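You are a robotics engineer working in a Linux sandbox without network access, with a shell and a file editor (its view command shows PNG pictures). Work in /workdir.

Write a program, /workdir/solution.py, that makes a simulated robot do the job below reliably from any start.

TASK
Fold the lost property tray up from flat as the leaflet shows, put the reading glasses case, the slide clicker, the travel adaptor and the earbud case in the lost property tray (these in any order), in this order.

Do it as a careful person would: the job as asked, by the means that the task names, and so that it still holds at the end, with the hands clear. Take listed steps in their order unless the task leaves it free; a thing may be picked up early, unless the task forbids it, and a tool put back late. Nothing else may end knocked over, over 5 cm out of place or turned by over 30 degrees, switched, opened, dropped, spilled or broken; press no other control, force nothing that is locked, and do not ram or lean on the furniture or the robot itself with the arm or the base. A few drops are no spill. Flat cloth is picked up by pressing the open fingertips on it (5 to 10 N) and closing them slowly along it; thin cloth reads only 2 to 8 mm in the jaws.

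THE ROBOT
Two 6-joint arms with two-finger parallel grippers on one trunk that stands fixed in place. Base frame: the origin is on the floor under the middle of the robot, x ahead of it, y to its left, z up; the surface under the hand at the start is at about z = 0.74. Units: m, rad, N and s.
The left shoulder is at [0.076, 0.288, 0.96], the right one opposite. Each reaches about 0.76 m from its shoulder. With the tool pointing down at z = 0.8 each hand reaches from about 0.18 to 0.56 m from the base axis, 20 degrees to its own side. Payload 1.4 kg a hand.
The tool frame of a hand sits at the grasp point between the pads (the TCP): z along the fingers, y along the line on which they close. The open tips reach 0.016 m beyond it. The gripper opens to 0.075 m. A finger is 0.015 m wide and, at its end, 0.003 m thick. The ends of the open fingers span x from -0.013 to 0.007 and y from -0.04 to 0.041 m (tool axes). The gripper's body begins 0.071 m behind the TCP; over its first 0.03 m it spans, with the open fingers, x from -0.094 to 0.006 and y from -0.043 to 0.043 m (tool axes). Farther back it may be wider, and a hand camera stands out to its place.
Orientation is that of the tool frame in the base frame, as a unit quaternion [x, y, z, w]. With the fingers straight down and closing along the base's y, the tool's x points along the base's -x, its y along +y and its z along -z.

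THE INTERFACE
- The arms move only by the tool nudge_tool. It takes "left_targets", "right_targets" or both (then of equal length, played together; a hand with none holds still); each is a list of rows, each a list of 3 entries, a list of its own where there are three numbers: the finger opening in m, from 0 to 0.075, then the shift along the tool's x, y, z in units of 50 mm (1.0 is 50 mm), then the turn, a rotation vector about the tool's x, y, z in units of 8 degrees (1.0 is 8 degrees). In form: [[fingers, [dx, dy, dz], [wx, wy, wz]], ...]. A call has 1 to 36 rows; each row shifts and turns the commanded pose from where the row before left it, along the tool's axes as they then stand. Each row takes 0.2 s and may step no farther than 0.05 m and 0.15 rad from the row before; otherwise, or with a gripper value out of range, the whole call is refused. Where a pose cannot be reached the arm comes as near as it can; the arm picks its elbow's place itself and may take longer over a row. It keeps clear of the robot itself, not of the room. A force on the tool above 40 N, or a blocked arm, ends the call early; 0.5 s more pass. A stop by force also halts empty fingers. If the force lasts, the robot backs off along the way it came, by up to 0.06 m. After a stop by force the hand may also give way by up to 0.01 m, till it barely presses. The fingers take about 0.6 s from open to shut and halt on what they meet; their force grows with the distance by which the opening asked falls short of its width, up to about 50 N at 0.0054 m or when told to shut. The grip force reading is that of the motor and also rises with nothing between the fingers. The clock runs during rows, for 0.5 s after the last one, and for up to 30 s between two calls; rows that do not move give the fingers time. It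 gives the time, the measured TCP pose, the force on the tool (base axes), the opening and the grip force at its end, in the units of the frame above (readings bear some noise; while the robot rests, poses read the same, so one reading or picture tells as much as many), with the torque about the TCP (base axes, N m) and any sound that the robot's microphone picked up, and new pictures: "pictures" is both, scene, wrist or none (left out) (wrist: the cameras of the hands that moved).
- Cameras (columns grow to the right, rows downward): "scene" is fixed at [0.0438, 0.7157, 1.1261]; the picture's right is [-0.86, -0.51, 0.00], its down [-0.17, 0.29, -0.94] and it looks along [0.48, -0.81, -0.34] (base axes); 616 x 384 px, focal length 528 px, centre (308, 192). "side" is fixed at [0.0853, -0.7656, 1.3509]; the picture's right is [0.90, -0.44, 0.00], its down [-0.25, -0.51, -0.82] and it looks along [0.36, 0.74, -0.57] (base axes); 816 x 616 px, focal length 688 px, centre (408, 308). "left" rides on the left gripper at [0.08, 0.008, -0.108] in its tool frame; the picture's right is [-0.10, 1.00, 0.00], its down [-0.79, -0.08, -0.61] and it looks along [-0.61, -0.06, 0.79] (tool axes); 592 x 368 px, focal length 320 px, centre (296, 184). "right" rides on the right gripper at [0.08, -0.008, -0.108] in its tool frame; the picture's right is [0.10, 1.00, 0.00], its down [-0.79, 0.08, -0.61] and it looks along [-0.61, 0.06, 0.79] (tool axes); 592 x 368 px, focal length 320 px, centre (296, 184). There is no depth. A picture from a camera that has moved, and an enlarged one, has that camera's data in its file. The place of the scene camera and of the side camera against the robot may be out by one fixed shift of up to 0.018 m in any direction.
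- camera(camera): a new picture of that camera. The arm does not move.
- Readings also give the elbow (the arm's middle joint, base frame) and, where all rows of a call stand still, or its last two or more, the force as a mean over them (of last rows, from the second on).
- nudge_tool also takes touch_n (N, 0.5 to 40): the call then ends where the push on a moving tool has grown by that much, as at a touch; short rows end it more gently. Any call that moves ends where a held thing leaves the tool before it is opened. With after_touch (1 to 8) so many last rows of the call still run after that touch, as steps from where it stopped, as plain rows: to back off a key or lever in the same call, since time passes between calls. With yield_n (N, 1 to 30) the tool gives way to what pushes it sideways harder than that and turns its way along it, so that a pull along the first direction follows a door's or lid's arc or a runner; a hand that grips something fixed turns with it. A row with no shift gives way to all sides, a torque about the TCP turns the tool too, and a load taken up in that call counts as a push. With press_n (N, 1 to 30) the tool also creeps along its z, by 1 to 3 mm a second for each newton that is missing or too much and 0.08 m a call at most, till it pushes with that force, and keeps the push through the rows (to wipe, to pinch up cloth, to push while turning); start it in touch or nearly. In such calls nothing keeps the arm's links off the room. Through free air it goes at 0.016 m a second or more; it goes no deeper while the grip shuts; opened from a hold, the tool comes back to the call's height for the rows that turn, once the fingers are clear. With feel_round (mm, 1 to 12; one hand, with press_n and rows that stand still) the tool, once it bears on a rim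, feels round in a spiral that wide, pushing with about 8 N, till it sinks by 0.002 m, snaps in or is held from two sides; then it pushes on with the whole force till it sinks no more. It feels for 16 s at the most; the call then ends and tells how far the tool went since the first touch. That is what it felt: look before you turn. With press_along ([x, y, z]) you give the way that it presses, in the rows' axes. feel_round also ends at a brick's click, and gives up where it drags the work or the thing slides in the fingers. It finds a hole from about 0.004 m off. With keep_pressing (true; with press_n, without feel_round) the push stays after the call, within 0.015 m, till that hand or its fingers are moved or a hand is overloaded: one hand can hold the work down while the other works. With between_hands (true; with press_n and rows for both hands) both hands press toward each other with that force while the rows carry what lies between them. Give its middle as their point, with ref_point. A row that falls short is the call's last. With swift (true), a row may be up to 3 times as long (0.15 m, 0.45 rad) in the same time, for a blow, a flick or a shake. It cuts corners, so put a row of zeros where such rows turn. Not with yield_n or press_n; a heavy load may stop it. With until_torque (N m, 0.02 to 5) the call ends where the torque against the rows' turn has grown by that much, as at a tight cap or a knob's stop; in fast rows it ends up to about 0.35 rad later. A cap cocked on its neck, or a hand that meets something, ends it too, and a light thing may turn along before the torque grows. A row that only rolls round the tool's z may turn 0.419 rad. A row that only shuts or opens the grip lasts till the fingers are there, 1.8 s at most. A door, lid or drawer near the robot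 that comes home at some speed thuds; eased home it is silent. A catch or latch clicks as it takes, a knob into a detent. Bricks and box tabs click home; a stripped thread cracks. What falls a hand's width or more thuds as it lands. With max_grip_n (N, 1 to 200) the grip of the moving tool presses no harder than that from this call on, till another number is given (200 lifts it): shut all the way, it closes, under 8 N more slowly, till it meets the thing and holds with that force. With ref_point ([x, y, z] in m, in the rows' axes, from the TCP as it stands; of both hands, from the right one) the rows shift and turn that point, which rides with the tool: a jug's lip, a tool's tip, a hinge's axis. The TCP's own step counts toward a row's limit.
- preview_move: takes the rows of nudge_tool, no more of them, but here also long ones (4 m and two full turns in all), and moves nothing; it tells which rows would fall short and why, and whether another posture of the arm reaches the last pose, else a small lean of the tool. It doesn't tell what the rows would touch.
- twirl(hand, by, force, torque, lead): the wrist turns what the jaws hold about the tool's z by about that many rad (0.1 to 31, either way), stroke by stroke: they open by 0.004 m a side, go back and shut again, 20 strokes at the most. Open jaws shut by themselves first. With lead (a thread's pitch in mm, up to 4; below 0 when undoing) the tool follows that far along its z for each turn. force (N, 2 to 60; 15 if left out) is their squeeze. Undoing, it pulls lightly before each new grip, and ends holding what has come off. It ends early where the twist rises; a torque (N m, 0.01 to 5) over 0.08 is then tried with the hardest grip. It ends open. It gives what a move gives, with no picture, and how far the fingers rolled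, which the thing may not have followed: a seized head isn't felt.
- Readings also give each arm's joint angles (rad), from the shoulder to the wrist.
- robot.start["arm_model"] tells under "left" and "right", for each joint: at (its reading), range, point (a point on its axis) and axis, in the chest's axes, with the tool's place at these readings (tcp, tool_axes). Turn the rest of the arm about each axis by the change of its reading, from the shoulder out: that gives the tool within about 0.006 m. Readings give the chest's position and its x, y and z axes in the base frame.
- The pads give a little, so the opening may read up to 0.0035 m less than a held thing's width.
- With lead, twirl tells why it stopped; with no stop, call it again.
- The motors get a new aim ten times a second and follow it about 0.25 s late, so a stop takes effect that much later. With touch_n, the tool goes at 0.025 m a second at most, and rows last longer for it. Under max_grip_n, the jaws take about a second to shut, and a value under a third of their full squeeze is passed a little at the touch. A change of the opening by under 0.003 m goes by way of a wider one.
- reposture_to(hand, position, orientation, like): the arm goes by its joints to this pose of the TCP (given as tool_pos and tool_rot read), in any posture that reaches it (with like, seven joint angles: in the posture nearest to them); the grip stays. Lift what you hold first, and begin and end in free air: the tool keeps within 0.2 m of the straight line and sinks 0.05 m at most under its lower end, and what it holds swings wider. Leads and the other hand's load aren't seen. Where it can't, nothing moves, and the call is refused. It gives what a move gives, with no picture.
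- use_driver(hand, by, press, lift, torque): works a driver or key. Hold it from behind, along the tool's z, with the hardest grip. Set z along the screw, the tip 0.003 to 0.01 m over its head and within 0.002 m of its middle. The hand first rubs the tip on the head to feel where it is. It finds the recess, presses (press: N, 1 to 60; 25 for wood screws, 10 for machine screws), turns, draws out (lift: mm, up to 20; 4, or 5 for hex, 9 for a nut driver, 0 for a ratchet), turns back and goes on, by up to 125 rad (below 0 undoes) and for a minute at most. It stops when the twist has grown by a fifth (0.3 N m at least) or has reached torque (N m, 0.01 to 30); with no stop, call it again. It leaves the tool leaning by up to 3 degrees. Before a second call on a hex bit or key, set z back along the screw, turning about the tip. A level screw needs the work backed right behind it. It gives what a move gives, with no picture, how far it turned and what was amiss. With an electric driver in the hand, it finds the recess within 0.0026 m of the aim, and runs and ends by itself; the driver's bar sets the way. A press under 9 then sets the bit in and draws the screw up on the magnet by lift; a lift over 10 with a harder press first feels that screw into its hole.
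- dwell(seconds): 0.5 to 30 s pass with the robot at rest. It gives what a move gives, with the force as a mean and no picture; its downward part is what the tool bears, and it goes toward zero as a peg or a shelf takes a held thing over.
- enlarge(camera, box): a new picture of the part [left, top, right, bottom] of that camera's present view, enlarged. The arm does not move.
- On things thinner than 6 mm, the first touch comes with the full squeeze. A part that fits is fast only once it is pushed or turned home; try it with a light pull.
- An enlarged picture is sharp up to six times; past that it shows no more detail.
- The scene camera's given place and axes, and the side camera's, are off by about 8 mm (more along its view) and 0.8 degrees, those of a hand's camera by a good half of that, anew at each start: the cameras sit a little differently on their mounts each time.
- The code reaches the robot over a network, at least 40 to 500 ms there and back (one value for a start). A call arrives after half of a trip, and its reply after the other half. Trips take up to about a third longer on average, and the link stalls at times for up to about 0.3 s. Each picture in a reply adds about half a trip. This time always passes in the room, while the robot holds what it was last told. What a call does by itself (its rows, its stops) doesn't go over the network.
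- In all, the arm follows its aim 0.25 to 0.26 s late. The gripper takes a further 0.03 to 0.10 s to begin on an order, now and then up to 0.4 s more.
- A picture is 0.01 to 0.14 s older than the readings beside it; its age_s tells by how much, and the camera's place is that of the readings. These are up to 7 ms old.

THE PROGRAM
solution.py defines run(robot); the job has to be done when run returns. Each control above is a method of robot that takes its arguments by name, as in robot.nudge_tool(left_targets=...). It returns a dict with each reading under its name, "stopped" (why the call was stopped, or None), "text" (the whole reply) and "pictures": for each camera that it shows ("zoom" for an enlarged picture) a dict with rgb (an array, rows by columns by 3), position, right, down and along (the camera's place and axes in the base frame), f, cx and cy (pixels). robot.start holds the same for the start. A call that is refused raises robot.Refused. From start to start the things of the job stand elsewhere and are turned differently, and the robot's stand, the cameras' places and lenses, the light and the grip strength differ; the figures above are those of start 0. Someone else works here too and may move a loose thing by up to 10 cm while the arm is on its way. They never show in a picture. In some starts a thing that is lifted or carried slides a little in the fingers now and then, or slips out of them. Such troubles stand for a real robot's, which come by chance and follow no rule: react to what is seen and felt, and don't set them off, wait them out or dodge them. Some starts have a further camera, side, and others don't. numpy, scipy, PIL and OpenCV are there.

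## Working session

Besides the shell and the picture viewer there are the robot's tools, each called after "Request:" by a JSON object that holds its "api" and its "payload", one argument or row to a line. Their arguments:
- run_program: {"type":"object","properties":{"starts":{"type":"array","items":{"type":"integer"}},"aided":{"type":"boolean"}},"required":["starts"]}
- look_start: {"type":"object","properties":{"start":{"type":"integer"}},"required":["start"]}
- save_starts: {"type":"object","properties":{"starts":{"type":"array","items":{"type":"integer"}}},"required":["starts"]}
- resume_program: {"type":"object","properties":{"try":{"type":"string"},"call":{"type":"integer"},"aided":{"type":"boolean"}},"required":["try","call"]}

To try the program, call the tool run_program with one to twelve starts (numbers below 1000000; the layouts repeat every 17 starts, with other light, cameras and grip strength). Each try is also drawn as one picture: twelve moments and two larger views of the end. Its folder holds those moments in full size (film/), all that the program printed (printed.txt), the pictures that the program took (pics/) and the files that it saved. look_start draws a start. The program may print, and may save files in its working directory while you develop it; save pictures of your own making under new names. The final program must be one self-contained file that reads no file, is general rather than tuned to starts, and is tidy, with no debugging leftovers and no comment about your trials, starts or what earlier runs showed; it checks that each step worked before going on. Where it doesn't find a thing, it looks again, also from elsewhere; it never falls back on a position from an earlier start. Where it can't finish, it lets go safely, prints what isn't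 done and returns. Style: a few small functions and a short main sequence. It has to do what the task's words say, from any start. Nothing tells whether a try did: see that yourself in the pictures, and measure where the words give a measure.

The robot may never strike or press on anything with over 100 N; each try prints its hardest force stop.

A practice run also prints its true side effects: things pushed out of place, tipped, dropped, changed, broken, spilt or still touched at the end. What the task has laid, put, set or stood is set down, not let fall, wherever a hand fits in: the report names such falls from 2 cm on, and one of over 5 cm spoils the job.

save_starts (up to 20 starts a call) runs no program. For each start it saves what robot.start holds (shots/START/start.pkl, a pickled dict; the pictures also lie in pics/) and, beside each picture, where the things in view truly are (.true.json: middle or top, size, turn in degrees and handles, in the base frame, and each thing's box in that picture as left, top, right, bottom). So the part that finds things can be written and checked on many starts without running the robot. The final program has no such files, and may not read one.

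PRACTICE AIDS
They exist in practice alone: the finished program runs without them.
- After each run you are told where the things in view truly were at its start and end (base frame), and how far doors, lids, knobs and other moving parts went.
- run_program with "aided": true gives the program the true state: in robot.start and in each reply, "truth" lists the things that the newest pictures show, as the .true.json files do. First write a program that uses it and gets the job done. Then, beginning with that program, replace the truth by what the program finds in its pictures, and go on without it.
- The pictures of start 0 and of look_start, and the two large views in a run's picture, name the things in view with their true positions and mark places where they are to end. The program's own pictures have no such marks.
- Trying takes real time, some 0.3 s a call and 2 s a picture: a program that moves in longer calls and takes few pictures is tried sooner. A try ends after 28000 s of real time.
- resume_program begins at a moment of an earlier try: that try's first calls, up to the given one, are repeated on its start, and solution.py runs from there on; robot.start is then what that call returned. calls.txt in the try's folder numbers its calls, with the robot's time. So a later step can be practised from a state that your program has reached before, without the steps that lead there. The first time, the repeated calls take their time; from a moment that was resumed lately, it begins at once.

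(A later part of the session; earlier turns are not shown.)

```bash
cd /workdir; cat dev/fold.py
```

```text
sin=lambda a:np.sin(np.radians(a)); cos=lambda a:np.cos(np.radians(a))
UP=np.array([0,0,1.])
def rise(g,A,dz,**kw): g.go({A:(A.goal[0]+[0,0,dz],A.goal[1],None)},**kw)
def tip(g,A,off):
    p,R=A.true(); return g.local(p+R@np.array(off))
class Edge:
    def __init__(s,g,A,hinge,out,key,pitch=0):
        s.pitch=rv([0,np.radians(pitch),0]); s.L=[]
        s.g,s.A,s.hinge,s.out,s.key=g,A,np.array([*hinge,0]),np.array([*out,0.]),key
        s.yaw=-90*A.side if out[0] else 0; s.inner=-np.sign(tool(s.yaw)[:,1]@s.out)
    def __call__(s,d,z,roll,gap,w=None,down=0,M=0,inw=0):
        return s.g.at(*(s.hinge-d*s.out+z*UP),tool(s.yaw,*roll*s.out[:2])@s.pitch,gap,(0.005,s.inner*(gap if w is None else w)/2,0.016),-inw*s.out-down*UP,M*np.cross(s.out,UP))
    def depth(s): return (s.hinge-tip(s.g,s.A,(0,s.inner*s.A.width/2,0.016)))@s.out
    def roll(s): return np.degrees(np.arcsin((s.A.true()[1]@s.pitch.T)[:,2]@Rz(s.g.pose[2])@s.out))
    def brief(s): return brief(s.g,s.A,s.key)
def B(P):
    A=P.A; return f"{ang(P.g,P.key):.0f}/{A.width*1e3:.0f}/{P.g.r[A.name+'_grip_force']:.0f}"
def step(P,w,**kw):
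    ok=P.g.go({P.A:w},**kw); anchor(P); return ok
def seize(P,rest,spans,d=0.008,N=21):
    """one fingertip against the crease, the other pad against the free edge"""
    g,A=P.g,P.A; flat=rest<4; r0=-4 if flat else 0; w0=min(0.075,spans[0]+0.018); z=0.018+0.053*sin(max(rest,0)); P.r=0; stops=g.stops
    g.swing({A:P(d,z+0.05,r0+5,w0)},max_grip_n=200); step(P,P(d,z,r0,w0),hold=1); g.settle([A]); step(P,P(d,0.008,r0,w0))
    step(P,P(d,0.004,r0,w0,down=8,M=-0.25*flat),step=0.01); step(P,lean(P,0,w0,N,0.016 if flat else 0.003))
    for span in spans:
        if g.stops>stops: return False
        ws=np.linspace(A.gap,span-0.0048,int((A.gap-span+0.0048)/0.0033)+1)[1:]
        step(P,[lean(P,0,w,N,0.22*w if flat else 0.003,w=w) for w in ws],hold=2,max_grip_n=10); P.L.append(B(P))
        if g.r[A.name+'_grip_force']>7: break
    step(P,lean(P,0,0,N,0.008 if flat else 0),hold=2,max_grip_n=11); P.L.append(B(P))
    return g.stops==stops and (rest>20 or A.width>spans[-1]-0.007)
def roll(P,top,least,stride=10,N=21):
    g,A=P.g,P.A; R=P.base[1]
    while P.r<top:
        rs=np.minimum(P.r+np.arange(2.5,stride+1,2.5),top); P.r=r=rs[-1]; P.base=P.base[0],R
        ok=step(P,[lean(P,k,0,N-min(k/4,9),-0.005-0.0002*k,1,w=A.width) for k in np.unique(rs)],ang=0.08,hold=1,max_grip_n=min(10+r/5,15+r/100)); P.L.append(B(P))
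        if not ok or A.width<least: return False
    return True
def release(P):
    g,A=P.g,P.A; anchor(P); r=max(P.roll(),0)
    step(P,lean(P,-r*0.3,0.075,min(12,-A.load[2]),w=0.07),ang=0.13,hold=1,max_grip_n=200); step(P,lean(P,-r*0.4,0.075,3))
    g.go({A:(A.goal[0]+[0,0,0.06],A.goal[1],0.075)}); print(P.key,A.name[0],*P.L); P.L=[]
def overfold(P,top):
    g,A=P.g,P.A
    for _ in range(5):
        if not 0.007<A.width<0.045: break
        step(P,lean(P,0,0,12,-0.005,w=max(A.width-0.006,0)),hold=2,max_grip_n=26); P.L.append('c'+B(P))
    if not 0.001<A.width<0.01: return release(P)
    P.L+=crease(P,P.roll(),top); g.go({A:P(0.02,0.012,-5,0.05)},hold=2,max_grip_n=200); rise(g,A,0.06); print(P.key,A.name[0],*P.L); P.L=[]
def crease(P,r,top):
    g,A=P.g,P.A
    L=[]
    while r<top:
        anchor(P); step=min(16,top-r); r+=step
        base=P.base[0]; P.base=base,P(0,0,r-step,0)[1]
        g.go({A:lean(P,step,0,12,-0.042-0.00035*r)},max_grip_n=200,ang=0.07); L.append(B(P))
    g.robot.dwell(seconds=15 if P.key=='F' else 30); L.append(B(P)); anchor(P); P.base=P.base[0],P(0,0,r,0)[1]
    g.go({A:[lean(P,10-r,0,8,-0.02),lean(P,-10-r,0,4)]}); L.append(B(P))
    return L
class Failed(Exception): pass
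def photo(g,A,w):
    g.swing({A:w},hold=2,pictures='wrist'); pic=g.shot(A); pic['err']=A.err; return pic
def overview(g,A,x=0):
    for dist,lean in((0.31,45),(0.29,38),(0.27,30),(0.24,22)):
        for yaw in(-90,-75,-60,-40):
            w=view(A,g.W(x,0.15*A.side,0.02),dist,g.pose[2]+yaw*A.side,lean)
            if A.joints(*w[:2],A.at,0.08) is not None: return photo(g,A,w)
    return photo(g,A,home(A))
def observe(g,pics,joints=(),guesses=((),)):
    miss,pose,ang=refine(pics,g.pose,g.ang,joints,guesses)[:3]
    if miss>0.07:
        m,p,a=refine(pics,coarse_blank(pics,g.ang),g.ang,joints,guesses,reaches=(45,30,18,9,4))[:3]; print('SEARCH',round(miss,3),round(m,3))
        if m<miss: miss,pose,ang=m,p,a
    g.pose,g.ang=pose,ang; keepshots(g,pics)
    return miss
def glance(P,joint,guesses):
    g,A=P.g,P.A; wide=overview(g,A,P.hinge[0]/2); observe(g,[wide],[joint],[(k,) for k in guesses]); rest=g.ang[joint]
    w=P(0.016,0.03+0.053*sin(max(rest,0)),0,0.075)
    if A.joints(*w[:2]) is None or rest>73: return rest
    g.swing({A:P(0.03,0.08,6,0.075)})
    miss=observe(g,[wide,photo(g,A,w)],[joint],[(rest,)]); rest=g.ang[joint]
    if DEBUG or abs(rest-ang(g,P.key))>5 or miss>0.04: print(f'  seen {rest:.1f}/{ang(g,P.key):.1f} miss {miss:.3f}',g.pose.round(3),state(g).split('|')[1][:15])
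    return rest
def finger(g,A,x,y,z,push=0):
    """the shut fingertips on a point of the tray, leant away from the shoulder as far as the reach asks"""
    p=g.W(x,y,z); way=(p-A.pts[1])[:2]; far=np.linalg.norm(way); tilt=np.clip(200*(far-0.38),0,35)*way/far
    R=tool(-15*A.side,tilt[0],tilt[1]-8*A.side); return p-R@[0,0,0.016],R,0.004,np.r_[0,0,-push,0,0,0]
def drag(g,target):
    """slides the tray under the fingertips of both hands"""
    start=g.pose.copy(); d=target-start; x=np.clip(0.44-start[0],-0.04,0); spot={A:(x,0.205*A.side) for A in g.arms}
    g.swing({A:finger(g,A,*spot[A],0.1) for A in g.arms},max_grip_n=200)
    g.go({A:[finger(g,A,*spot[A],0.012),finger(g,A,*spot[A],0.003,9)] for A in g.arms},step=0.02)
    spot={A:tip(g,A,(0,0,0.016)) for A in g.arms}; n=int(np.ceil(max(np.linalg.norm(d[:2])/0.025,abs(d[2])/8))); bias={A:np.zeros(6) for A in g.arms}
    for i in range(1,n+1):
        g.pose=start+d*i/n; follow(g,{A:finger(g,A,*spot[A],9) for A in g.arms},bias,0.005 if i==n else 0.012,8)
    g.go({A:(*A.true(),None) for A in g.arms}); g.go({A:(A.goal[0]+[0,0,0.09],A.goal[1],None) for A in g.arms}); g.swing({A:home(A) for A in g.arms})
def centre(g,A,x,slack=0.011):
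    for _ in range(3):
        target=np.array([x,np.clip(g.pose[1],-0.04,0.04),0])
        if (np.abs(target-g.pose)<[slack,0.02,5]).all(): return
        g.swing({A:home(A)}); drag(g,target); observe(g,[overview(g,A)]); print('drag',target,g.pose.round(3))
    if abs(target[0]-g.pose[0])>slack+0.003: raise Failed('drag')
def ear(g,A,a,top=152):
    b=A.side; key='e'+('F' if a>0 else 'N')+('L' if b>0 else 'R'); w=max(g.ang['wall',a],50); l=0.055; start=g.ang.get(('ear',a,b),0)
    def P(phi,gap,z=0.03,out=0):
        yaw=b*(90-phi) if a<0 else -b*(90-phi)
        return g.at(a*(0.0765+out-l*sin(phi)),b*(0.12+l*cos(phi)),z,tool(np.clip(yaw*b,-100,78)*b),gap)
    out=0.038*cos(w)/sin(w); g.swing({A:P(start,0.05,0.12,out)}); phi=start+8
    ok=g.go({A:P(start,0.05,0.03,out)},hold=1) and g.go({A:P(phi,0,0.03,out/2)},hold=4) and 0.001<A.width<0.007; L=[brief(g,A,key)]
    if ok:
        ok=g.go({A:[P(p,0) for p in np.linspace(phi,top,9)[1:]]},ang=0.13); L.append(brief(g,A,key)); phi=88; g.ang['ear',a,b]=75
        g.go({A:[P(p,0) for p in(130,110,88)]},ang=0.13)
    g.go({A:P(phi,0.03,0.03,out/2)},hold=1); g.go({A:P(phi,0.03,0.11)})
    print(key,' '.join(L),'->',ang(g,key)); return ok
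def follow(g,aims,bias,tol=0.0025,tries=3,cap=10):
    """to the aims, pushing more or less till the hands are there; bias keeps the extra push"""
    for k in range(tries):
        was={A:A.true()[0] for A in aims}; g.go({A:(p,R,gap,load+bias[A]) for A,(p,R,gap,load) in aims.items()},step=0.015); done=True
        for A,w in aims.items():
            now=A.true()[0]; miss=w[0]-now; far=np.linalg.norm(miss); t,_,P,X=A.fk(A.q); J=np.cross(X,t-P).T
            if far<tol: continue
            gain=max(0.8,0.008/far) if np.linalg.norm(now-was[A])<0.0015 else 0.8; done=False
            bias[A][:3]=np.clip(bias[A][:3]+gain*np.linalg.solve(J/KP@J.T,miss),-cap,cap)
        if done: break
    if DEBUG: print('   follow',k,[(bias[A][:3].round(1).tolist(),((w[0]-A.true()[0])*1e3).round().tolist()) for A,w in aims.items()])
    return done
DEBUG=0
def look(g,A,joints,guesses):
    miss=observe(g,[overview(g,A)],joints,guesses); g.swing({A:home(A)})
    print('look',round(miss,3),g.pose.round(3),[round(g.ang[j]) for j in joints],state(g).split('|')[1][:15])
def anchor(P):
    p,R=P.A.true(); P.base=p+R@[0.005,P.inner*P.A.width/2,0.016],R; P.w=P.A.width
def lean(P,roll,gap,down,at=0,inw=0,w=None,shift=0):
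    """from the anchored pose: rolled about the inner tip, pressing at a point that far outside it"""
    out=Rz(P.g.pose[2])@P.out; axis=np.cross(out,UP); I,R0=P.base; R=rv(axis*np.radians(roll))@R0
    off=np.array([0.005,P.inner*(P.w if w is None else w)/2,0.016]); F=-inw*out-down*UP
    return I+shift*out-R@off,R,gap,np.r_[F,np.cross(R@off+at*out,F)]
PEEK=0
class Holder:
    """one hand's shut fingertips pressed on the tray's floor"""
    def __init__(s,g,B,x,y,n=19,R=None,side=0):
        s.g,s.B=g,B; H=lambda z,n=0:g.at(x,y,z,tool(0,12,-27*B.side) if R is None else R,0.002,push=(side*(n>5),0,-n)); s.load=H(0,n)[3]
        g.swing({B:H(0.1)},max_grip_n=200); g.go({B:H(0.018)}); g.go({B:H(0.004,3)},step=0.005); s.press()
    def press(s):
        if not s.B.load.any() or s.B.load[2]>s.load[2]+1: s.g.go({s.B:(*s.B.true(),None,s.load)})
    def leave(s):
        g,B=s.g,s.B; g.go({B:(*B.true(),None)}); rise(g,B,0.1)
class Flap:
    """poses of the outer fingertip at one flap, in mm outward from its crease and up from the table"""
    def __init__(s,holder,A,hinge,out,ks,pitch=0):
        s.holder,s.g,s.A,s.ks,s.pitch=holder,holder.g,A,ks,pitch; s.hinge,s.out=np.array([*hinge,0]),np.array([*out,0.]); s.axis=np.cross(s.out,UP)
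        s.yaw=-90*A.side if out[0] else 0; s.outer=np.sign(tool(s.yaw)[:,1]@s.out); s.bias=np.zeros(6); s.dz=1.5; s.b=A.side; s.x=0.005*bool(out[0])
    def __call__(s,u,z,lean,gap,inw=0,down=0,M=0):
        R=tool(s.yaw,*-lean*s.out[:2])@rv([0,-np.radians(s.pitch),0])
        p,R,gap,load=s.g.at(*(s.hinge+u/1e3*s.out+(z+s.dz)/1e3*UP),R,gap/1e3,(s.x,s.outer*gap/2e3,0.016),-inw*s.out-down*UP,M*s.axis)
        return p,R,gap,load+s.bias
    def tip(s):
        q=(tip(s.g,s.A,(s.x,s.outer*s.A.width/2,0.016))-s.hinge)*1e3; return q@s.out,q[2]-s.dz
    def log(s,k=''):
        g,A=s.g,s.A; g.note(g.robot.camera(camera='scene')) if PEEK else 0; u,z=s.tip(); f=Rz(-g.pose[2])@s.bias[:3]; lean=-np.degrees(np.arcsin((A.true()[1]@rv([0,np.radians(s.pitch),0]))[:,2]@Rz(g.pose[2])@s.out))
        d=g.local(np.array(g.truth['tray']['centre']))*1e3; e=s.ks[0][-1]
        print(f' {k} ({u:.0f},{z:.0f},{lean:.0f}) g{A.width*1e3:.0f} b({-f@s.out:.0f},{-f[2]:.0f})',*[round(ang(g,k)) for k in s.ks],'|',*[round(ang(g,k)) for k in('F','N','eF'+e,'eN'+e) if e in'LR' and ang(g,'F')>1],f'y{d@s.out:.0f}',f"{(g.truth['tray']['yaw']-g.pose[2])%180-90:.0f}")
    def go(s,*ways,tag='',**kw):
        s.holder.press(); ok=s.g.go({s.A:[s(*w) for w in ways]},**kw)
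        if tag: s.log(tag)
        return ok
    def run(s,*ways,tol=0.004,tries=3,cap=4,log=1):
        """through the ways, pushing more or less till the hand is at each"""
        A=s.A
        for w in ways:
            for _ in range(tries):
                was=A.true()[0]; s.go(w,step=0.015); now=A.true()[0]; miss=s(*w)[0]-now; far=np.linalg.norm(miss)
                if far<tol: break
                t,_,P,X=A.fk(A.q); J=np.cross(X,t-P).T; gain=max(0.8,0.008/far) if np.linalg.norm(now-was)<0.0015 else 0.8
                s.bias[:3]=np.clip(s.bias[:3]+gain*np.linalg.solve(J/KP@J.T,miss),-cap,cap)
            if log or w is ways[-1]: s.log(tuple(int(k) for k in w[:2]))
    def zoom(s,name): zoom(s.g,s.g.W(0,0.13*s.b,0.05),0.15,name,'side' if s.b<0 else 'scene')
def end_flap(holder,A): return Flap(holder,A,(0,0.1233*A.side),(0,A.side),[k+('L' if A.side>0 else 'R') for k in'oti'])
def arc(r,th,lean,gap,along,across): return r*cos(th),r*sin(th),lean,gap,along*cos(th)+across*sin(th),along*sin(th)-across*cos(th)
def land(E,r,lean,gap):
    E.g.swing({E.A:E(r+12,60,lean,gap)},max_grip_n=200); E.go((r+11,12,lean,gap)); E.go((r+10,0,lean,gap,0,3),(r+10,0,lean,gap,0,9),step=0.004); E.dz+=E.tip()[1]
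def slide_in(E,r,H,lean,gap,tag='in'):
    E.go(*[(r,0,lean,gap,h,v) for h,v in((H,8),(H,8),(H+1,7),(H+1,5),(H+1,5),(H,3))],step=0.01,hold=1,tag=tag)
    return E.tip()[0]>r-15
def lever(g,a,rest,top=54,H=5.5,lean=4):
    """holds one long wall down and lifts the blank by the other's edge"""
    A,B=g.arms[::a if g.pose[1]>0 else -a]; holder=Holder(g,B,-0.096*a,0.02*B.side,17,tool(-90*B.side,3*a)@rv([0,np.radians(-22 if a>0 else -32),0]))
    E=Flap(holder,A,(-0.0765*a,0.03*A.side),(a,0),['N','F'] if a>0 else['F','N'],28 if a>0 else 20); r=153+52.8*cos(rest); F=lambda th:0.5+0.03*th
    if rest<6: land(E,r,lean,65); ok=slide_in(E,r,H,lean,65)
    else: g.swing({A:E(r+14,60,lean,65)}); E.go((r+14,8,lean,65),(r+12,2,lean,65,0,3),step=0.015); E.go((r,2,lean,65,H-1,3),hold=2,tag='in'); ok=True
    for ths in((5,10,16),(24,32),(40,47,top)):
        ok=ok and E.go(*[arc(r-1-th/20,th,lean,65,H-th/100,F(th)) for th in ths],step=0.014,tag=ths[-1]) and np.hypot(*E.tip())>r-17
    if ok: E.go(*[arc(r-3,th,lean,65,2,0) for th in(44,34,26)],arc(r+22,20,lean,65,0,0),tag='back')
    u,z=E.tip(); E.go((u,z+20,lean,65),(max(u,170),z+50,lean,65)); holder.leave(); print(state(g))
def start_walls(g):
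    keys=[('wall',-1),('wall',1)]; x=np.clip(g.pose[0]-0.035,0.395,0.425); A=g.arms[int(g.pose[1]<0)]
    for _ in range(7):
        centre(g,A,x,0.012); near,far=[g.ang.get(k,0) for k in keys]
        if min(near,far)>10: return
        a=1 if near<6 or near<far else -1
        lever(g,a,far if a>0 else near); g.swing({B:home(B) for B in g.arms}); look(g,A,keys,[(near,far),(18,far) if a>0 else(near,18)])
    raise Failed('levers')
def wall(g,A,a):
    P=Edge(g,A,(a*0.0765,0.095*A.side),(a,0),'F' if a>0 else 'N',-15 if a>0 else -25); x=0.39 if a>0 else 0.405
    for i in range(8):
        centre(g,A,x,0.015); rest=glance(P,('wall',a),(15,30,50,75)); top=62 if a>0 else 48
        if rest>73: print(P.key,'done',rest); return
        if abs(g.pose[0]-x)>0.02: continue
        while top>30 and A.joints(*P(0,0.003,top,0)[:2],load=P(0,0.003,top,0,0,14,0.7)[3]) is None: top-=2
        held=seize(P,rest,[0.0528*cos(rest)+0.001],N=19)
        if held: roll(P,top,0.044 if rest<17 else 0.02,16,19)
        overfold(P,top) if held and rest>27 else release(P)
    raise Failed('wall')
def ears(g):
    L,R=g.arms
    for A,B in((L,R),(R,L)):
        todo=[('ear',a,A.side) for a in(-1,1)]
        for i in range(5):
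            look(g,A,todo,[(k,)*len(todo) for k in((0,),(0,40,75),(75,))[i%3]]); centre(g,A,0.405,0.025)
            stops=g.stops; holder=Holder(g,B,0,0.045*B.side,13)
            while todo and g.stops==stops and ear(g,A,todo[0][1]): todo.pop(0)
            holder.leave(); g.swing({a:home(a) for a in g.arms})
            if not todo: break
        else: raise Failed('ears')
def buckle(E,H=6.5,lean=10):
    """lifts the end by its edge and folds it back at the wall top"""
    land(E,116,lean,60)
    if not slide_in(E,109.7,6,lean,60): return False
    E.hinge=E.hinge+E.out*(E.tip()[0]-114.5)/1e3
    if not(E.go(arc(113,9,lean,60,H,1),arc(112,16,lean,60,H,0.5),step=0.01,tag=18) and np.hypot(*E.tip())>100): return False
    if not(E.go(arc(108,22,lean,60,H,0),arc(101,27,8,60,H,-0.5),step=0.01,tag=35) and np.hypot(*E.tip())>86): return False
    E.go((66,50,4,60,3,2),step=0.01,tag=47)
    E.go((48,52,6,60,3,3),step=0.01,tag=60)
    E.go((35,43,10,60,2,4),step=0.01,hold=3,tag=70)
    E.go((50,56,8,60),(66,58,8,60),(100,52,25,50),(94,20,42,36))
    return True
def raise_end(E):
    E.go((72,3,42,36),(69,0,42,36,0,6),step=0.01,tag='land'); E.go((57,0,42,36,5,4),(57,0,42,36,6,2),step=0.01,hold=1,tag='wedge')
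    E.go(arc(58,10,42,36,6,2),arc(57,22,42,44,5,3),step=0.01,tag=22)
    E.go(arc(55,34,40,54,3,3),arc(53,48,34,60,0,3),step=0.012,tag=48)
    E.run(arc(52,68,22,60,0,2.5),(6,50,6,62,2.5),tries=2,cap=1.5,tol=0.003)
    E.bias[:]=0; E.go((30,62,4,62),(62,75,4,70),(70,122,4,70),tag='back')
def roll_end(E):
    g,A,b=E.g,E.A,E.b; E.pitch=10
    W=lambda u,z,H=0,V=0,gap=54:(u+gap,z,0,gap,H,V,V*gap/1e3)
    E.go(W(70,118),W(70,82),W(30,82),tag='round')
    E.go(W(-4,80,0.7,0.7),W(-27,65,0.5,2),step=0.015,tag=35)
    E.run(W(-37,49,0,4,46),tries=2,tol=0.003,cap=2)
    E.run(W(-36,35,0,5,41),W(-34,18,0,5,38),tries=2,cap=3)
    E.go(W(-33,3,0,5,37),hold=2,step=0.01,tag='floor')
    return seat(E)
def seat(E):
    """pinches the inner wall home and draws it down till its tabs click"""
    g,A=E.g,E.A; clicks=g.clicks
    if E.tip()[1]>14: return False
    for _ in range(2):
        if E.go(*[(3,3,0,k,0,3,0.25) for k in(32,27,22)if k<A.width*1e3],(3,3,0,18,0,3,0.25),hold=1,tag=22): break
    for _ in range(2):
        if E.go((3,3,0,0,0,3,0.1),hold=5,tag='hard'): break
    mid=E.tip()[0]-A.width*500; E.bias[:]=0
    if not 0.006<A.width<0.012: return False
    for z,n in((28,0),(22,7),(14,0),(30,10),(20,12),(36,0)):
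        if g.clicks>=clicks+2: break
        E.go((mid+9,6,0,18),hold=2,max_grip_n=200); E.run((mid+9,z,0,18),tries=2,log=0); E.go((mid,z,0,0),hold=7,max_grip_n=n or 24,tag=f'pinch{n}')
        for v,k in([(v,n) for v in(12,18,23,27)] if n else[(14,24),(22,24),(22,17),(22,13),(22,10),(22,7),(22,5)]):
            if g.clicks<clicks+2: E.go((mid,z-5,0,0,0,v),hold=2,step=0.004,max_grip_n=k,tag=(v,k,g.r[A.name+'_grip_force']))
        E.go((mid,z-5,0,0,0,3)); E.bias[:]=0; E.go((mid+9,z-5,0,18),hold=2,max_grip_n=200)
    if g.clicks<clicks+2: return False
    E.go((mid+9,8,0,18),hold=2); E.go((mid+9,70,0,18)); E.go((mid-1,66,0,1),hold=2); E.run((mid-1,62,0,1),tol=0.002,tries=4); E.go((mid-1,55,0,1,0,3),step=0.005,hold=1); E.go((mid-1,52,0,1,0,22),step=0.005,hold=2,tag='press'); E.go((mid-1,60,0,1))
    return True
def prime(g,A,a=-1,tilt=22):
    """tips the tray by a long wall onto its end flap, so that the flap's edge stays off the table"""
    b=A.side; W=lambda z,gap:g.at(a*0.079,b*(0.083+z/7),z,tool(-90*b)@rv([0,-0.14,0]),gap)
    g.swing({A:W(0.09,0.045)},max_grip_n=200); ok=g.go({A:W(0.018,0.045)},hold=1) and g.go({A:W(0.018,0)},hold=4) and 0.001<A.width<0.007
    if ok:
        p,R=A.true(); c=g.W(0,b*0.1233,0); axis=Rz(g.pose[2])@[-b,0,0]
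        def way(k): r=rv(axis*np.radians(k)); return c+r@(p-c),r@R,0,np.r_[0,0,-0.55*min(k,15),axis*0.035*min(k,15)]
        g.go({A:[way(k) for k in(0,8,16,tilt)]},ang=0.06,hold=2)
        g.go({A:[way(k) for k in(12,6,3,1,0)]},ang=0.06,hold=1)
    g.go({A:(*A.true(),0.03)},hold=2); rise(g,A,0.08); g.note(g.robot.camera(camera='scene')); print('primed',ok,state(g))
def end(g,A,B):
    keys=[(k,A.side) for k in('outer','top','inner')]
    for i in range(3):
        look(g,A,keys[:1],[(0,),(8,)]); centre(g,A,0.4,0.025)
        prime(g,A); g.ang[keys[0]]=4; Hd=Holder(g,B,0,0.045*B.side,16); E=end_flap(Hd,A); ok=buckle(E)
        if ok: raise_end(E); done=roll_end(E); g.ang.update(zip(keys,(90,85,95) if done else (50,53,50))); print('DONE',done)
        E.bias[:]=0; u,z=E.tip(); E.go((u,z+20,0,A.gap*1e3),(u,max(z+50,110),0,A.gap*1e3),max_grip_n=200)
        Hd.leave(); g.swing({a:home(a) for a in g.arms}); print(state(g))
        if ok: return done
```

```bash
cd /workdir; cat dev/trk.py dev/dbg.py dev/item.py dev/e50.py dev/e49.py dev/t13.py dev/t14.py dev/dry.py dev/t12.py dev/t6.py
```

```text
def agreement(pics,cams,Rs,ts):
    """card pixels that the model explains, and pixels that speak against it"""
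    yes=no=0
    for pic,cam in zip(pics,cams):
        card,table=classify(pic)[:2]; m=cover(pic,cam,Rs,ts); near=cv2.dilate(m,np.ones((31,31),np.uint8))>0; m=m>0
        yes+=(card&m).sum(); no+=(table&m).sum()+(card&near&~m).sum()
    return yes,no
def refit(pics,pose,ang,joints,spread,reaches):
    """fits the tray's pose and its creases to hand pictures; the last picture fixes the frame"""
    loose=[c for c in NAMES[1:] if c not in joints and (ang.get(c,0)>5 or c[0]=='ear' and ang.get(('wall',c[1]),0)>55)]
    free=[*joints,*loose]; n=len(free); k=len(pics); base=[hand_cam(p,p['err']) for p in pics]
    folds=lambda x:{**ang,**dict(zip(free,x[3:]))}
    def model(x):
        cams=[]
        for ((t,_),(c,C)),e in zip(base,x[3+n:].reshape(k,6)): r=rv(e[3:]); cams.append((t+e[:3]+r@(c-t),r@C))
        return (*frames(x[:3],folds(x)),cams)
    sd=np.r_[.015,.015,4,[spread]*len(joints),[4]*len(loose),[.006,.006,.005,.02,.02,.02]*(k-1),.0003,.0003,.004,.02,.02,.004]
    x,info=fit(pics,model,np.r_[pose,[ang.get(c,0) for c in free],np.zeros(6*k)],sd,reaches)
    Rs,ts,cams=model(x); yes,no=agreement(pics,cams,Rs,ts)
    return no/(yes+1),x[:3],folds(x),info,(Rs,ts,cams),x
def refine(pics,pose,ang,joints=(),guesses=((),),spread=12,reaches=(30,18,9,4)):
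    return min((refit(pics,pose,{**ang,**dict(zip(joints,k))},joints,spread,reaches) for k in guesses),key=lambda r:r[0])
import pickle
from PIL import Image
np.set_printoptions(precision=4,suppress=True,linewidth=200)
LOG=open('log.txt','w')
def print(*a): LOG.write(' '.join(map(str,a))+'\n'); LOG.flush()
def tkey(g,k):
    flip=(g.truth['tray']['yaw']-g.pose[2])%360>180; w=k.split()
    a={'back':'N','front':'F'} if not flip else {'back':'F','front':'N'}; b={'right':'L','left':'R'} if not flip else {'right':'R','left':'L'}
    if w[-1]=='ear': return 'e'+a[w[1]]+b[w[0]]
    if len(w)==2: return a[w[0]]
    return {'outer':'o','wall':'t','inner':'i'}[w[1]]+b[w[0]]
def state(g):
    t=g.truth['tray']; d=g.local(np.array(t['centre']))*1000
    return ' '.join(sorted(f"{tkey(g,k)}={t['now']:.1f}" for k,t in g.truth.items() if 'now' in t and abs(t['now'])>0.25))+f" | tray {d[0]:.0f},{d[1]:.0f},{d[2]:.0f} {(t['yaw']-g.pose[2])%180-90:.0f} tilt {t['tilt']}"
def show(g,a,tag='',off=(0,0,0.016)):
    p,R=a.true(); f=lambda p,R:(g.local(p+R@np.array(off))*1000).round(0).astype(int)
    print(tag,a.name[0],'tip',f(p,R),'aim',f(*a.goal),'gap',round(a.width*1000),'|',state(g))
def zoom(g,P,half,name,cam='scene'):
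    c=g.robot.start['pictures'][cam]; H,W=c['rgb'].shape[:2]; u,v=proj(c,cam_of(c),np.array(P)); w=half*c['f']/((P-c['position'])@c['along']); h=w*H/W
    r=g.robot.enlarge(camera=cam,box=[int(max(0,u-w)),int(max(0,v-h)),int(min(W,u+w)),int(min(H,v+h))]); g.note(r)
    Image.fromarray(r['pictures']['zoom']['rgb']).save(f'z{len(ZN):02d}_{name}.png'); ZN.append(1)
def snap(g,a,name):
    pic=g.shot(a); Image.fromarray(pic['rgb']).save(f'z{len(ZN):02d}_{name}.png'); ZN.append(1); return pic
ZN=[]
def keep(pic): return {k:(v.name if k=='arm' else v) for k,v in pic.items() if k!='cls'}
def sh(g,A,t):
    p,R=A.true(); print(t,[(g.local(p+R@[0,k*A.width/2,0.016])*1000).round().astype(int).tolist() for k in(1,-1)],round(A.width*1e3,1),g.r[A.name+'_grip_force'],(Rz(-g.pose[2])@A.force).round().astype(int),state(g))
def ang(g,key):
    if key not in [tkey(g,k) for k,t in g.truth.items() if "now" in t]: return 0
    return next(t['now'] for k,t in g.truth.items() if 'now' in t and tkey(g,k)==key)
def brief(g,A,key):
    f=Rz(-g.pose[2])@A.force
    return f"{ang(g,key):.0f}°/{A.width*1e3:.0f}mm/{g.r[A.name+'_grip_force']:.0f}N/({f[0]:.0f},{f[1]:.0f},{f[2]:.0f})"
SHOTS=[]
def peek(g,A,tag):
    "aided stand-in for the camera: keeps the picture and the truth"
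    return
    k=keep(pic); k.update(tag=tag,err=A.err,pose=g.pose.copy(),ang={tkey(g,n):t['now'] for n,t in g.truth.items() if 'now' in t}); SHOTS.append(k)
    pickle.dump(SHOTS,open('shots.pkl','wb'))
def tipzoom(g,A,name):
    r=g.robot.enlarge(camera=A.name,box=[166,60,426,222]); g.note(r)
    Image.fromarray(r['pictures']['zoom']['rgb']).save(f'z{len(ZN):02d}_{name}.png'); ZN.append(1)
class Count:
    def __init__(s,robot): s.robot=robot; s.n=0; s.start=robot.start; s.Refused=robot.Refused
    def __getattr__(s,k):
        def f(**kw): s.n+=1; return getattr(s.robot,k)(**kw)
        return f
def ckpt(g,name):
    d={k:v for k,v in g.__dict__.items() if k in('pose','t0','ang','truth')}; st=g.robot.start
    pickle.dump((d,[a.__dict__ for a in g.arms],{k:v for k,v in st.items() if k!='pictures' or name=='cal'},g.robot.n),open(name+'.pkl','wb')); print('CKPT',name,g.robot.n)
CAL='/workdir/runs/041_start4/cal.pkl'
def resume(robot,path):
    if robot.start['time_s']<1:
        g=Rig(Count(robot)); d,arms=pickle.load(open(path,'rb'))[:2]; g.__dict__.update(d); g.swing({a:home(a) for a in g.arms}); return g
    d,arms,st,*n=pickle.load(open(path,'rb')); robot=Count(robot); robot.n=n[0] if n else 13; now=robot.start; robot.start=dict(st,pictures=pickle.load(open(CAL,'rb'))[2]['pictures']); g=Rig(robot); g.__dict__.update(d)
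    for a,k in zip(g.arms,arms): a.__dict__.update(k); a.read(now)
    return g
def keepshots(g,pics):
    SHOTS.append(([keep(p) for p in pics],g.pose.copy(),dict(g.ang),{tkey(g,n):t['now'] for n,t in g.truth.items() if 'now' in t})); pickle.dump(SHOTS,open('shots.pkl','wb'))
import inspect
def where(): return '<'.join(f'{f.function}:{f.lineno}' for f in inspect.stack()[2:] if f.function not in('go','swing','play','follow','run','<module>','run_path') and 'solution' in f.filename)[:40]
def truepose(g):
    g.note(g.robot.camera(camera='scene')); t=g.truth['tray']; return np.array([*t['centre'][:2],t['yaw']])
ITEMS={'earbud case':(0.060,0.046,0.024),'travel adaptor':(0.054,0.044,0.038),'reading glasses case':(0.125,0.052,0.032),'slide clicker':(0.105,0.034,0.020)}
def marks(pic):
    """per pixel: in sight, bare table, and the look of each item"""
    if 'marks' not in pic:
        rg,gb,v=tints(pic['rgb']); t=pic['arm'].tint-[0.16,0.22]; rg,gb=rg-t[0],gb-t[1]; seen=~pic['arm'].blind
        pale=seen&(np.abs(rg)<0.08)&(np.abs(gb)<0.13); level=np.percentile(v[pale],75) if pale.any() else 150
        pale&=v>0.5*level; L=cv2.GaussianBlur(np.log(pic['rgb'].astype(np.float32).sum(2)+30),(0,0),1.2)
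        ridge=np.abs(L-cv2.GaussianBlur(L,(0,0),3)); clear=cv2.erode(pale.astype(np.uint8),np.ones((9,9),np.uint8))>0
        pic['marks']={'seen':seen,'table':pale,'light':L,'busy':clear*np.clip(ridge/0.012-0.5,0,1),'earbud case':clear,'travel adaptor':seen&(rg<-0.25)&(gb<-0.25),'reading glasses case':seen&(rg>0.45)&(gb<0.3),'slide clicker':seen&(v<0.55*level)&(np.abs(rg)<0.12)&(np.abs(gb+0.04)<0.2)}
    return pic['marks']
def plan_view(pic,keys,corner,shape,cell,z):
    P=np.dstack([*(np.indices(shape)*cell+np.reshape(corner,(2,1,1))),np.full(shape,TABLE+z)])
    cam=hand_cam(pic,pic['err'])[1]; uv=proj(pic,cam,P).astype(np.float32); ahead=(P-cam[0])@cam[1][:,2]>0.05
    return np.array([cv2.remap(marks(pic)[k].astype(np.float32),uv[...,0],uv[...,1],cv2.INTER_LINEAR)*ahead for k in keys])
def likeness(pic,name,corner,shape,cell,yaws,z):
    a,b,h=ITEMS[name]; seen,mine,table,busy,light=plan_view(pic,('seen',name,'table','busy','light'),corner,shape,cell,z+h*0.55)
    n=int((a/2+0.035)/cell); X,Y=(np.indices((2*n+1,2*n+1))-n)*cell; band=lambda d,lo,hi:np.clip((d-lo)/cell+0.5,0,1)*np.clip((hi-d)/cell+0.5,0,1)
    mean=lambda m,k:cv2.filter2D(m.astype(np.float32),-1,(k/k.sum()).astype(np.float32),borderType=cv2.BORDER_CONSTANT)
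    gx,gy=np.gradient(light,cell*1e3)*mine
    for yaw in yaws:
        U,V=X*cos(yaw)+Y*sin(yaw),Y*cos(yaw)-X*sin(yaw); u,v=np.abs(U)-a/2+0.008,np.abs(V)-b/2+0.008
        d=np.hypot(np.maximum(u,0),np.maximum(v,0))+np.minimum(np.maximum(u,v),0)-0.008
        if name=='earbud case':
            gu,gv=np.abs(gx*cos(yaw)+gy*sin(yaw)),np.abs(gy*cos(yaw)-gx*sin(yaw)); eu,ev=[np.clip(k/0.02,-1,1) for k in(gu-gv,gv-gu)]
            sides=[mean(e,band(s*P-p/2,-0.003,0.003)*band(Q,-q/2+0.006,q/2-0.006)) for e,P,Q,p,q in((eu,U,V,a,b),(ev,V,U,b,a)) for s in(1,-1)]
            yield 0.8*np.mean(sides,axis=0)+0.8*np.min(sides,axis=0)-1.5*mean(busy,band(d,0.015,0.035))-mean(seen-table,band(d,-1,0.008))
        else: yield mean(1.5*mine-0.5*seen,band(d,-1,0))-mean(mine,band(d,0.002,0.016))-0.7*mean(seen-table,band(d,0.01,0.03))-0.25*mean(1-seen,band(d,0,0.02))
def locate(pics,name,middle=(0.47,0),half=(0.35,0.7),cell=0.003,turn=10,z=0):
    pad=0.1; corner=np.subtract(middle,half)-pad; shape=tuple((2*(np.array(half)+pad)/cell).astype(int)); n=int(pad/cell); yaws=range(-90,90,turn); best=(-9,)
    for pic in pics:
        for yaw,s in zip(yaws,likeness(pic,name,corner,shape,cell,yaws,z)):
            _,top,_,(j,i)=cv2.minMaxLoc(s[n:-n,n:-n]); best=max(best,(top,*(corner+cell*(np.array([i,j])+n)),yaw))
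    return best[0],np.array(best[1:])
def hand(yaw,pitch,roll): return Rz(yaw)@rv(np.radians([roll,-pitch,0]))@DOWN
def dataset(g):
    D=[]
    def take(A,w,tag): D.append(dict(keep(photo(g,A,w)),tag=tag,tint=A.tint,blind=A.blind,truth={k:dict(t) for k,t in g.truth.items() if 'now' not in t}))
    for A in g.arms:
        for x,yaw in((0.25,0),(0.4,-20),(0.55,10)): take(A,reachable_view(A,np.array([x,0.38*A.side,TABLE]),0.38,yaw*A.side,(0,10,20,30)),'wide')
        for k,v in list(g.truth.items()):
            if 'now' in v or k in('tray','inside') or v['centre'][1]*A.side<0: continue
            long=v['yaw']+90*(v['size'][1]>v['size'][0])
            for cost,yaw,p,r in sorted((abs(p)+2.5*abs(r)+abs(y)/10,y,p,r) for y in((long+90)%180-90+k for k in(-180,0,180)) if abs(y)<150 for p in(0,10,20,30,40,-10,-20) for r in(0,8,-8,16,-16,24,-24)):
                Rm=hand(yaw,p,r); c=np.array([*v['centre'][:2],TABLE+0.02])
                if all(A.joints(c+[0,0,z],Rm,A.at,0.08) is not None for z in(0,0.08)): g.swing({A:home(A)}); take(A,(c+[0,0,0.08],Rm,0.075),k); break
        g.swing({A:home(A)})
    pickle.dump(D,open('items.pkl','wb'))
def run(robot):
    g=Rig(Count(robot)); survey(g); L,R=g.arms; dataset(g); ckpt(g,'cal')
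    try:
        start_walls(g); ckpt(g,'lever'); A=L if g.pose[1]>0 else R
        for a in(1,-1): wall(g,A,a)
        g.swing({A:home(A)}); ckpt(g,'walls'); ears(g); print(state(g)); ckpt(g,'ears')
        for A,B in((L,R),(R,L)): end(g,A,B); ckpt(g,'end'+A.name[0])
    except (Unreachable,Failed) as e: print(e)
    g.note(g.robot.camera(camera='scene')); print('FINAL',state(g),g.r['time_s'])
def run(robot):
    g=Rig(Count(robot)); survey(g); L,R=g.arms; ckpt(g,'cal')
    try:
        start_walls(g); ckpt(g,'lever'); A=L if g.pose[1]>0 else R
        for a in(1,-1): wall(g,A,a)
        g.swing({A:home(A)}); ckpt(g,'walls'); ears(g); print(state(g)); ckpt(g,'ears')
        for A,B in((L,R),(R,L)): end(g,A,B); ckpt(g,'end'+A.name[0])
    except (Unreachable,Failed) as e: print(e)
    g.note(g.robot.camera(camera='scene')); print('FINAL',state(g),g.r['time_s'])
__name__='x'; import pickle,glob,json,sys
for f in('vis','core'): exec(open(f'/workdir/dev/{f}.py').read())
def load(d):
    st=pickle.load(open(d+'/cal.pkl','rb'))[2]; arms={n:Arm(n,st) for n in('left','right')}; D=pickle.load(open(d+'/items.pkl','rb'))
    for p in D: p['arm']=arms[p['arm']]; p['arm'].tint,p['arm'].blind,p['arm'].err=p['tint'],p['blind'],p['err']
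    from PIL import Image
    for n,a in arms.items(): a.blind=gripper_mask([{'rgb':np.array(Image.open(f))[...,:3]} for f in sorted(glob.glob(d+f'/pics/*_{n}.png'))[1:6]])
    return D
ALL={d[-2:]:load(d) for d in sorted(glob.glob('/workdir/runs/102_*'))}
exec(open('/workdir/dev/t13.py').read()); sin=lambda a:np.sin(np.radians(a)); cos=lambda a:np.cos(np.radians(a)); exec(open('/workdir/dev/item.py').read()); import time
ims=[]; t0=time.time()
for k,D in ALL.items():
    T=D[-1]['truth']; W=[p for p in D if p['tag']=='wide']; out=[]
    for n in ITEMS:
        t=T[n]; true=np.r_[t['centre'][:2],t['yaw']+90*(t['size'][1]>t['size'][0])]; E=lambda p:f"{(p[0]-true[0])*1e3:.0f},{(p[1]-true[1])*1e3:.0f},{(p[2]-true[2]+90)%180-90:.0f}"; sg=np.sign(true[1])
        s,p=locate([q for q in W if q['arm'].side*sg>0],n,(0.47,sg*0.35),(0.35,0.35)); C=[q for q in D if q['tag']==n]; s2,p2=locate(C,n,true[:2],(0.06,0.06),0.002,4)
        s0,p0=locate([q for q in W if q['arm'].side*sg<0],n,(0.47,-sg*0.35),(0.35,0.35))
        out.append(f"{n[:3]} {s:.2f}({E(p)}) {s2:.2f}({E(p2)}) no{s0:.2f}")
        q=C[0]; im=q['rgb'].copy(); im[q['arm'].blind]//=2; P=np.array([(a,b,c) for a in(-1,1) for b in(-1,1) for c in(-1,1)])*np.array(ITEMS[n])/2@Rz(p2[2]).T+[*p2[:2],TABLE+ITEMS[n][2]/2]
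        cv2.polylines(im,[cv2.convexHull(proj(q,hand_cam(q,q['err'])[1],P).round().astype(np.int32))],True,(0,255,0),1); ims.append(im[:200,190:400])
    print(k,' | '.join(out))
print(time.time()-t0); cv2.imwrite('/workdir/dev/m1.png',np.vstack([np.hstack(ims[i::4]) for i in range(4)])[...,::-1])
"""kinematic dry run of solution.py: python3 dev/dry.py START"""
import sys,json,glob,pickle,os; sys.path.insert(0,'/workdir/dev')
from kin import *
class Fake:
    class Refused(Exception): pass
    def __init__(s,n):
        s.start=pickle.load(open(f'/workdir/shots/{n}/start.pkl','rb')); T={}
        for f in glob.glob(f'/workdir/shots/{n}/pics/*.true.json'):
            for t in json.load(open(f))['things']: T[t['name']]=t
        s.start['truth']=list(T.values()); s.r=dict(s.start); s.n=0; s.dmin=(9,0)
        s.P={h:(np.array(s.r[h+'_tool_pos']),Rot.from_quat(s.r[h+'_tool_rot']).as_matrix()) for h in('left','right')}
        s.q={h:np.array(s.r[h+'_joint angles'])[J] for h in s.P}
    def nudge_tool(s,**kw):
        s.n+=1; bad=[]; n=max(len(kw.get(h+'_targets',[])) for h in s.P); dmin=9
        for i in range(n):
            for h in s.P:
                if h+'_targets' not in kw: continue
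                g,d,w=kw[h+'_targets'][i]; p,R=s.P[h]
                p=p+R@np.array(d)*0.05; R=R@rv(np.array(w)*np.radians(8)); s.P[h]=p,R
                if np.any(d) or np.any(w):
                    s.q[h],e,m=ik(h,p,R,s.q[h])
                    if e>1e-3 or m<0.03: bad.append((h,i,round(e,3),round(m,2),s.q[h].round(2).tolist()))
                s.r[h+'_tool_pos']=list(p); s.r[h+'_tool_rot']=list(Rot.from_matrix(R).as_quat()); s.r[h+'_finger_gap']=max(g,0.002)
                s.r[h+'_joint angles']=list(np.insert(s.q[h],2,0))
            A=[]
            for h in s.P:
                p,R,P,_=fk(h,s.q[h],True)
                loc=np.array([[0,0,0],[-0.02,0,-0.07],[-0.07,0,-0.07],[-0.044,0,-0.11],[-0.044,0,-0.16],[0.08,0,-0.108]])
                A.append((np.vstack([p+loc@R.T,P[3],P[4]]),np.array([0.01,0.045,0.045,0.035,0.04,0.02,0.05,0.05])))
            D=np.linalg.norm(A[0][0][:,None]-A[1][0][None],axis=2)-A[0][1][:,None]-A[1][1][None]; dmin=min(dmin,D.min())
        if bad: print('call',s.n,'REACH',bad[0],len(bad))
        s.dmin=min(s.dmin,(round(float(dmin),3),s.n))
        s.r['text']=''; s.r['stopped']=None; return dict(s.r,pictures={k:dict(v) for k,v in s.start['pictures'].items()})
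    def __getattr__(s,k):
        def f(**kw):
            s.n+=1; r=dict(s.r); r['pictures']=dict(s.start['pictures'],zoom=s.start['pictures']['scene']); r['text']=''; return r
        return f
src=open('/workdir/solution.py').read(); os.makedirs('/tmp/dry',exist_ok=True); os.chdir('/tmp/dry')
G={}; exec(src,G); G['calibrate']=lambda g,p:[a.__dict__.update(tint=None,blind=None) for a in g.arms]; _t=G['Arm'].true; G['Arm'].true=lambda s:s.goal if hasattr(s,'goal') else _t(s); G['keepshots']=lambda *a:0; G['refine']=lambda pics,pose,ang,joints=(),*a,**k:(0.01,pose,{**ang,**{j:ang.get(j,0)+20 for j in joints}}); F=Fake(int(sys.argv[1])); G['run'](F); print('dry done; closest',F.dmin,'calls',F.n,*[l for l in open('log.txt') if 'NEAR' in l or 'reach' in l][:6])
__name__='x'; import pickle,glob,json
for f in('vis','core'): exec(open(f'/workdir/dev/{f}.py').read())
src=open('/workdir/dev/t3.py').read(); exec(src[src.index('def items'):])
st=pickle.load(open('/workdir/shots/4/start.pkl','rb')); L,R=Arm('left',st),Arm('right',st)
for x in(0.25,0.4,0.55):
    for yaw in(0,30,-30):
        v=reachable_view(L,np.array([x,0.36,TABLE]),0.38,yaw,(0,10,20,30,40,50)); print(x,yaw,None if v is None else (v[0].round(2),v[1][:,2].round(2)))
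def hand(yaw,pitch,roll): return Rz(yaw)@rv(np.radians([roll,-pitch,0]))@DOWN
for n in range(17):
    out=[]
    for k,v in sorted(items(n).items()):
        if 'tray' in k: continue
        A=L if v['centre'][1]>0 else R; long=v['yaw']+90*(v['size'][1]>v['size'][0]); best=None
        for cost,yaw,p,r in sorted((abs(p)+2.5*abs(r)+abs(y)/10,y,p,r) for y in((long+90)%180-90+k for k in(-180,0,180)) if abs(y)<150 for p in(0,10,20,30,40,-10,-20) for r in(0,8,-8,16,-16,24,-24)):
            Rm=hand(yaw,p,r); c=np.array([*v['centre'][:2],TABLE+0.02])
            if all(A.joints(c+[0,0,z],Rm,A.at,0.08) is not None for z in(0,0.08)): best=(round(yaw),p,r); break
        out.append(f"{k[:3]}{best}")
    print(n,*out)
__name__='x'; exec(open('/workdir/dev/vis.py').read()); import glob,json; src=open('/workdir/dev/t3.py').read(); exec(src[src.index('def items'):])
for n in range(17):
    T=items(n); t=T['lost property tray']; p=np.r_[t['centre'][:2],t['yaw']%180-90]; q=np.array([0.385,np.clip(p[1],-0.05,0.05),0]); out=[]
    for k,v in T.items():
        if 'tray' in k: continue
        Q=outline(v); c=min(clear(p+(q-p)*f,Q) for f in np.linspace(0,1,9)); l=np.array(v['centre'][:2])-q[:2]
        out.append(f"{k.split()[0][:3]}({v['centre'][0]:.2f},{v['centre'][1]:.2f},{v['yaw']:.0f}){c*1e3:.0f}")
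    print(n,p.round(2).tolist(),*sorted(out))
```

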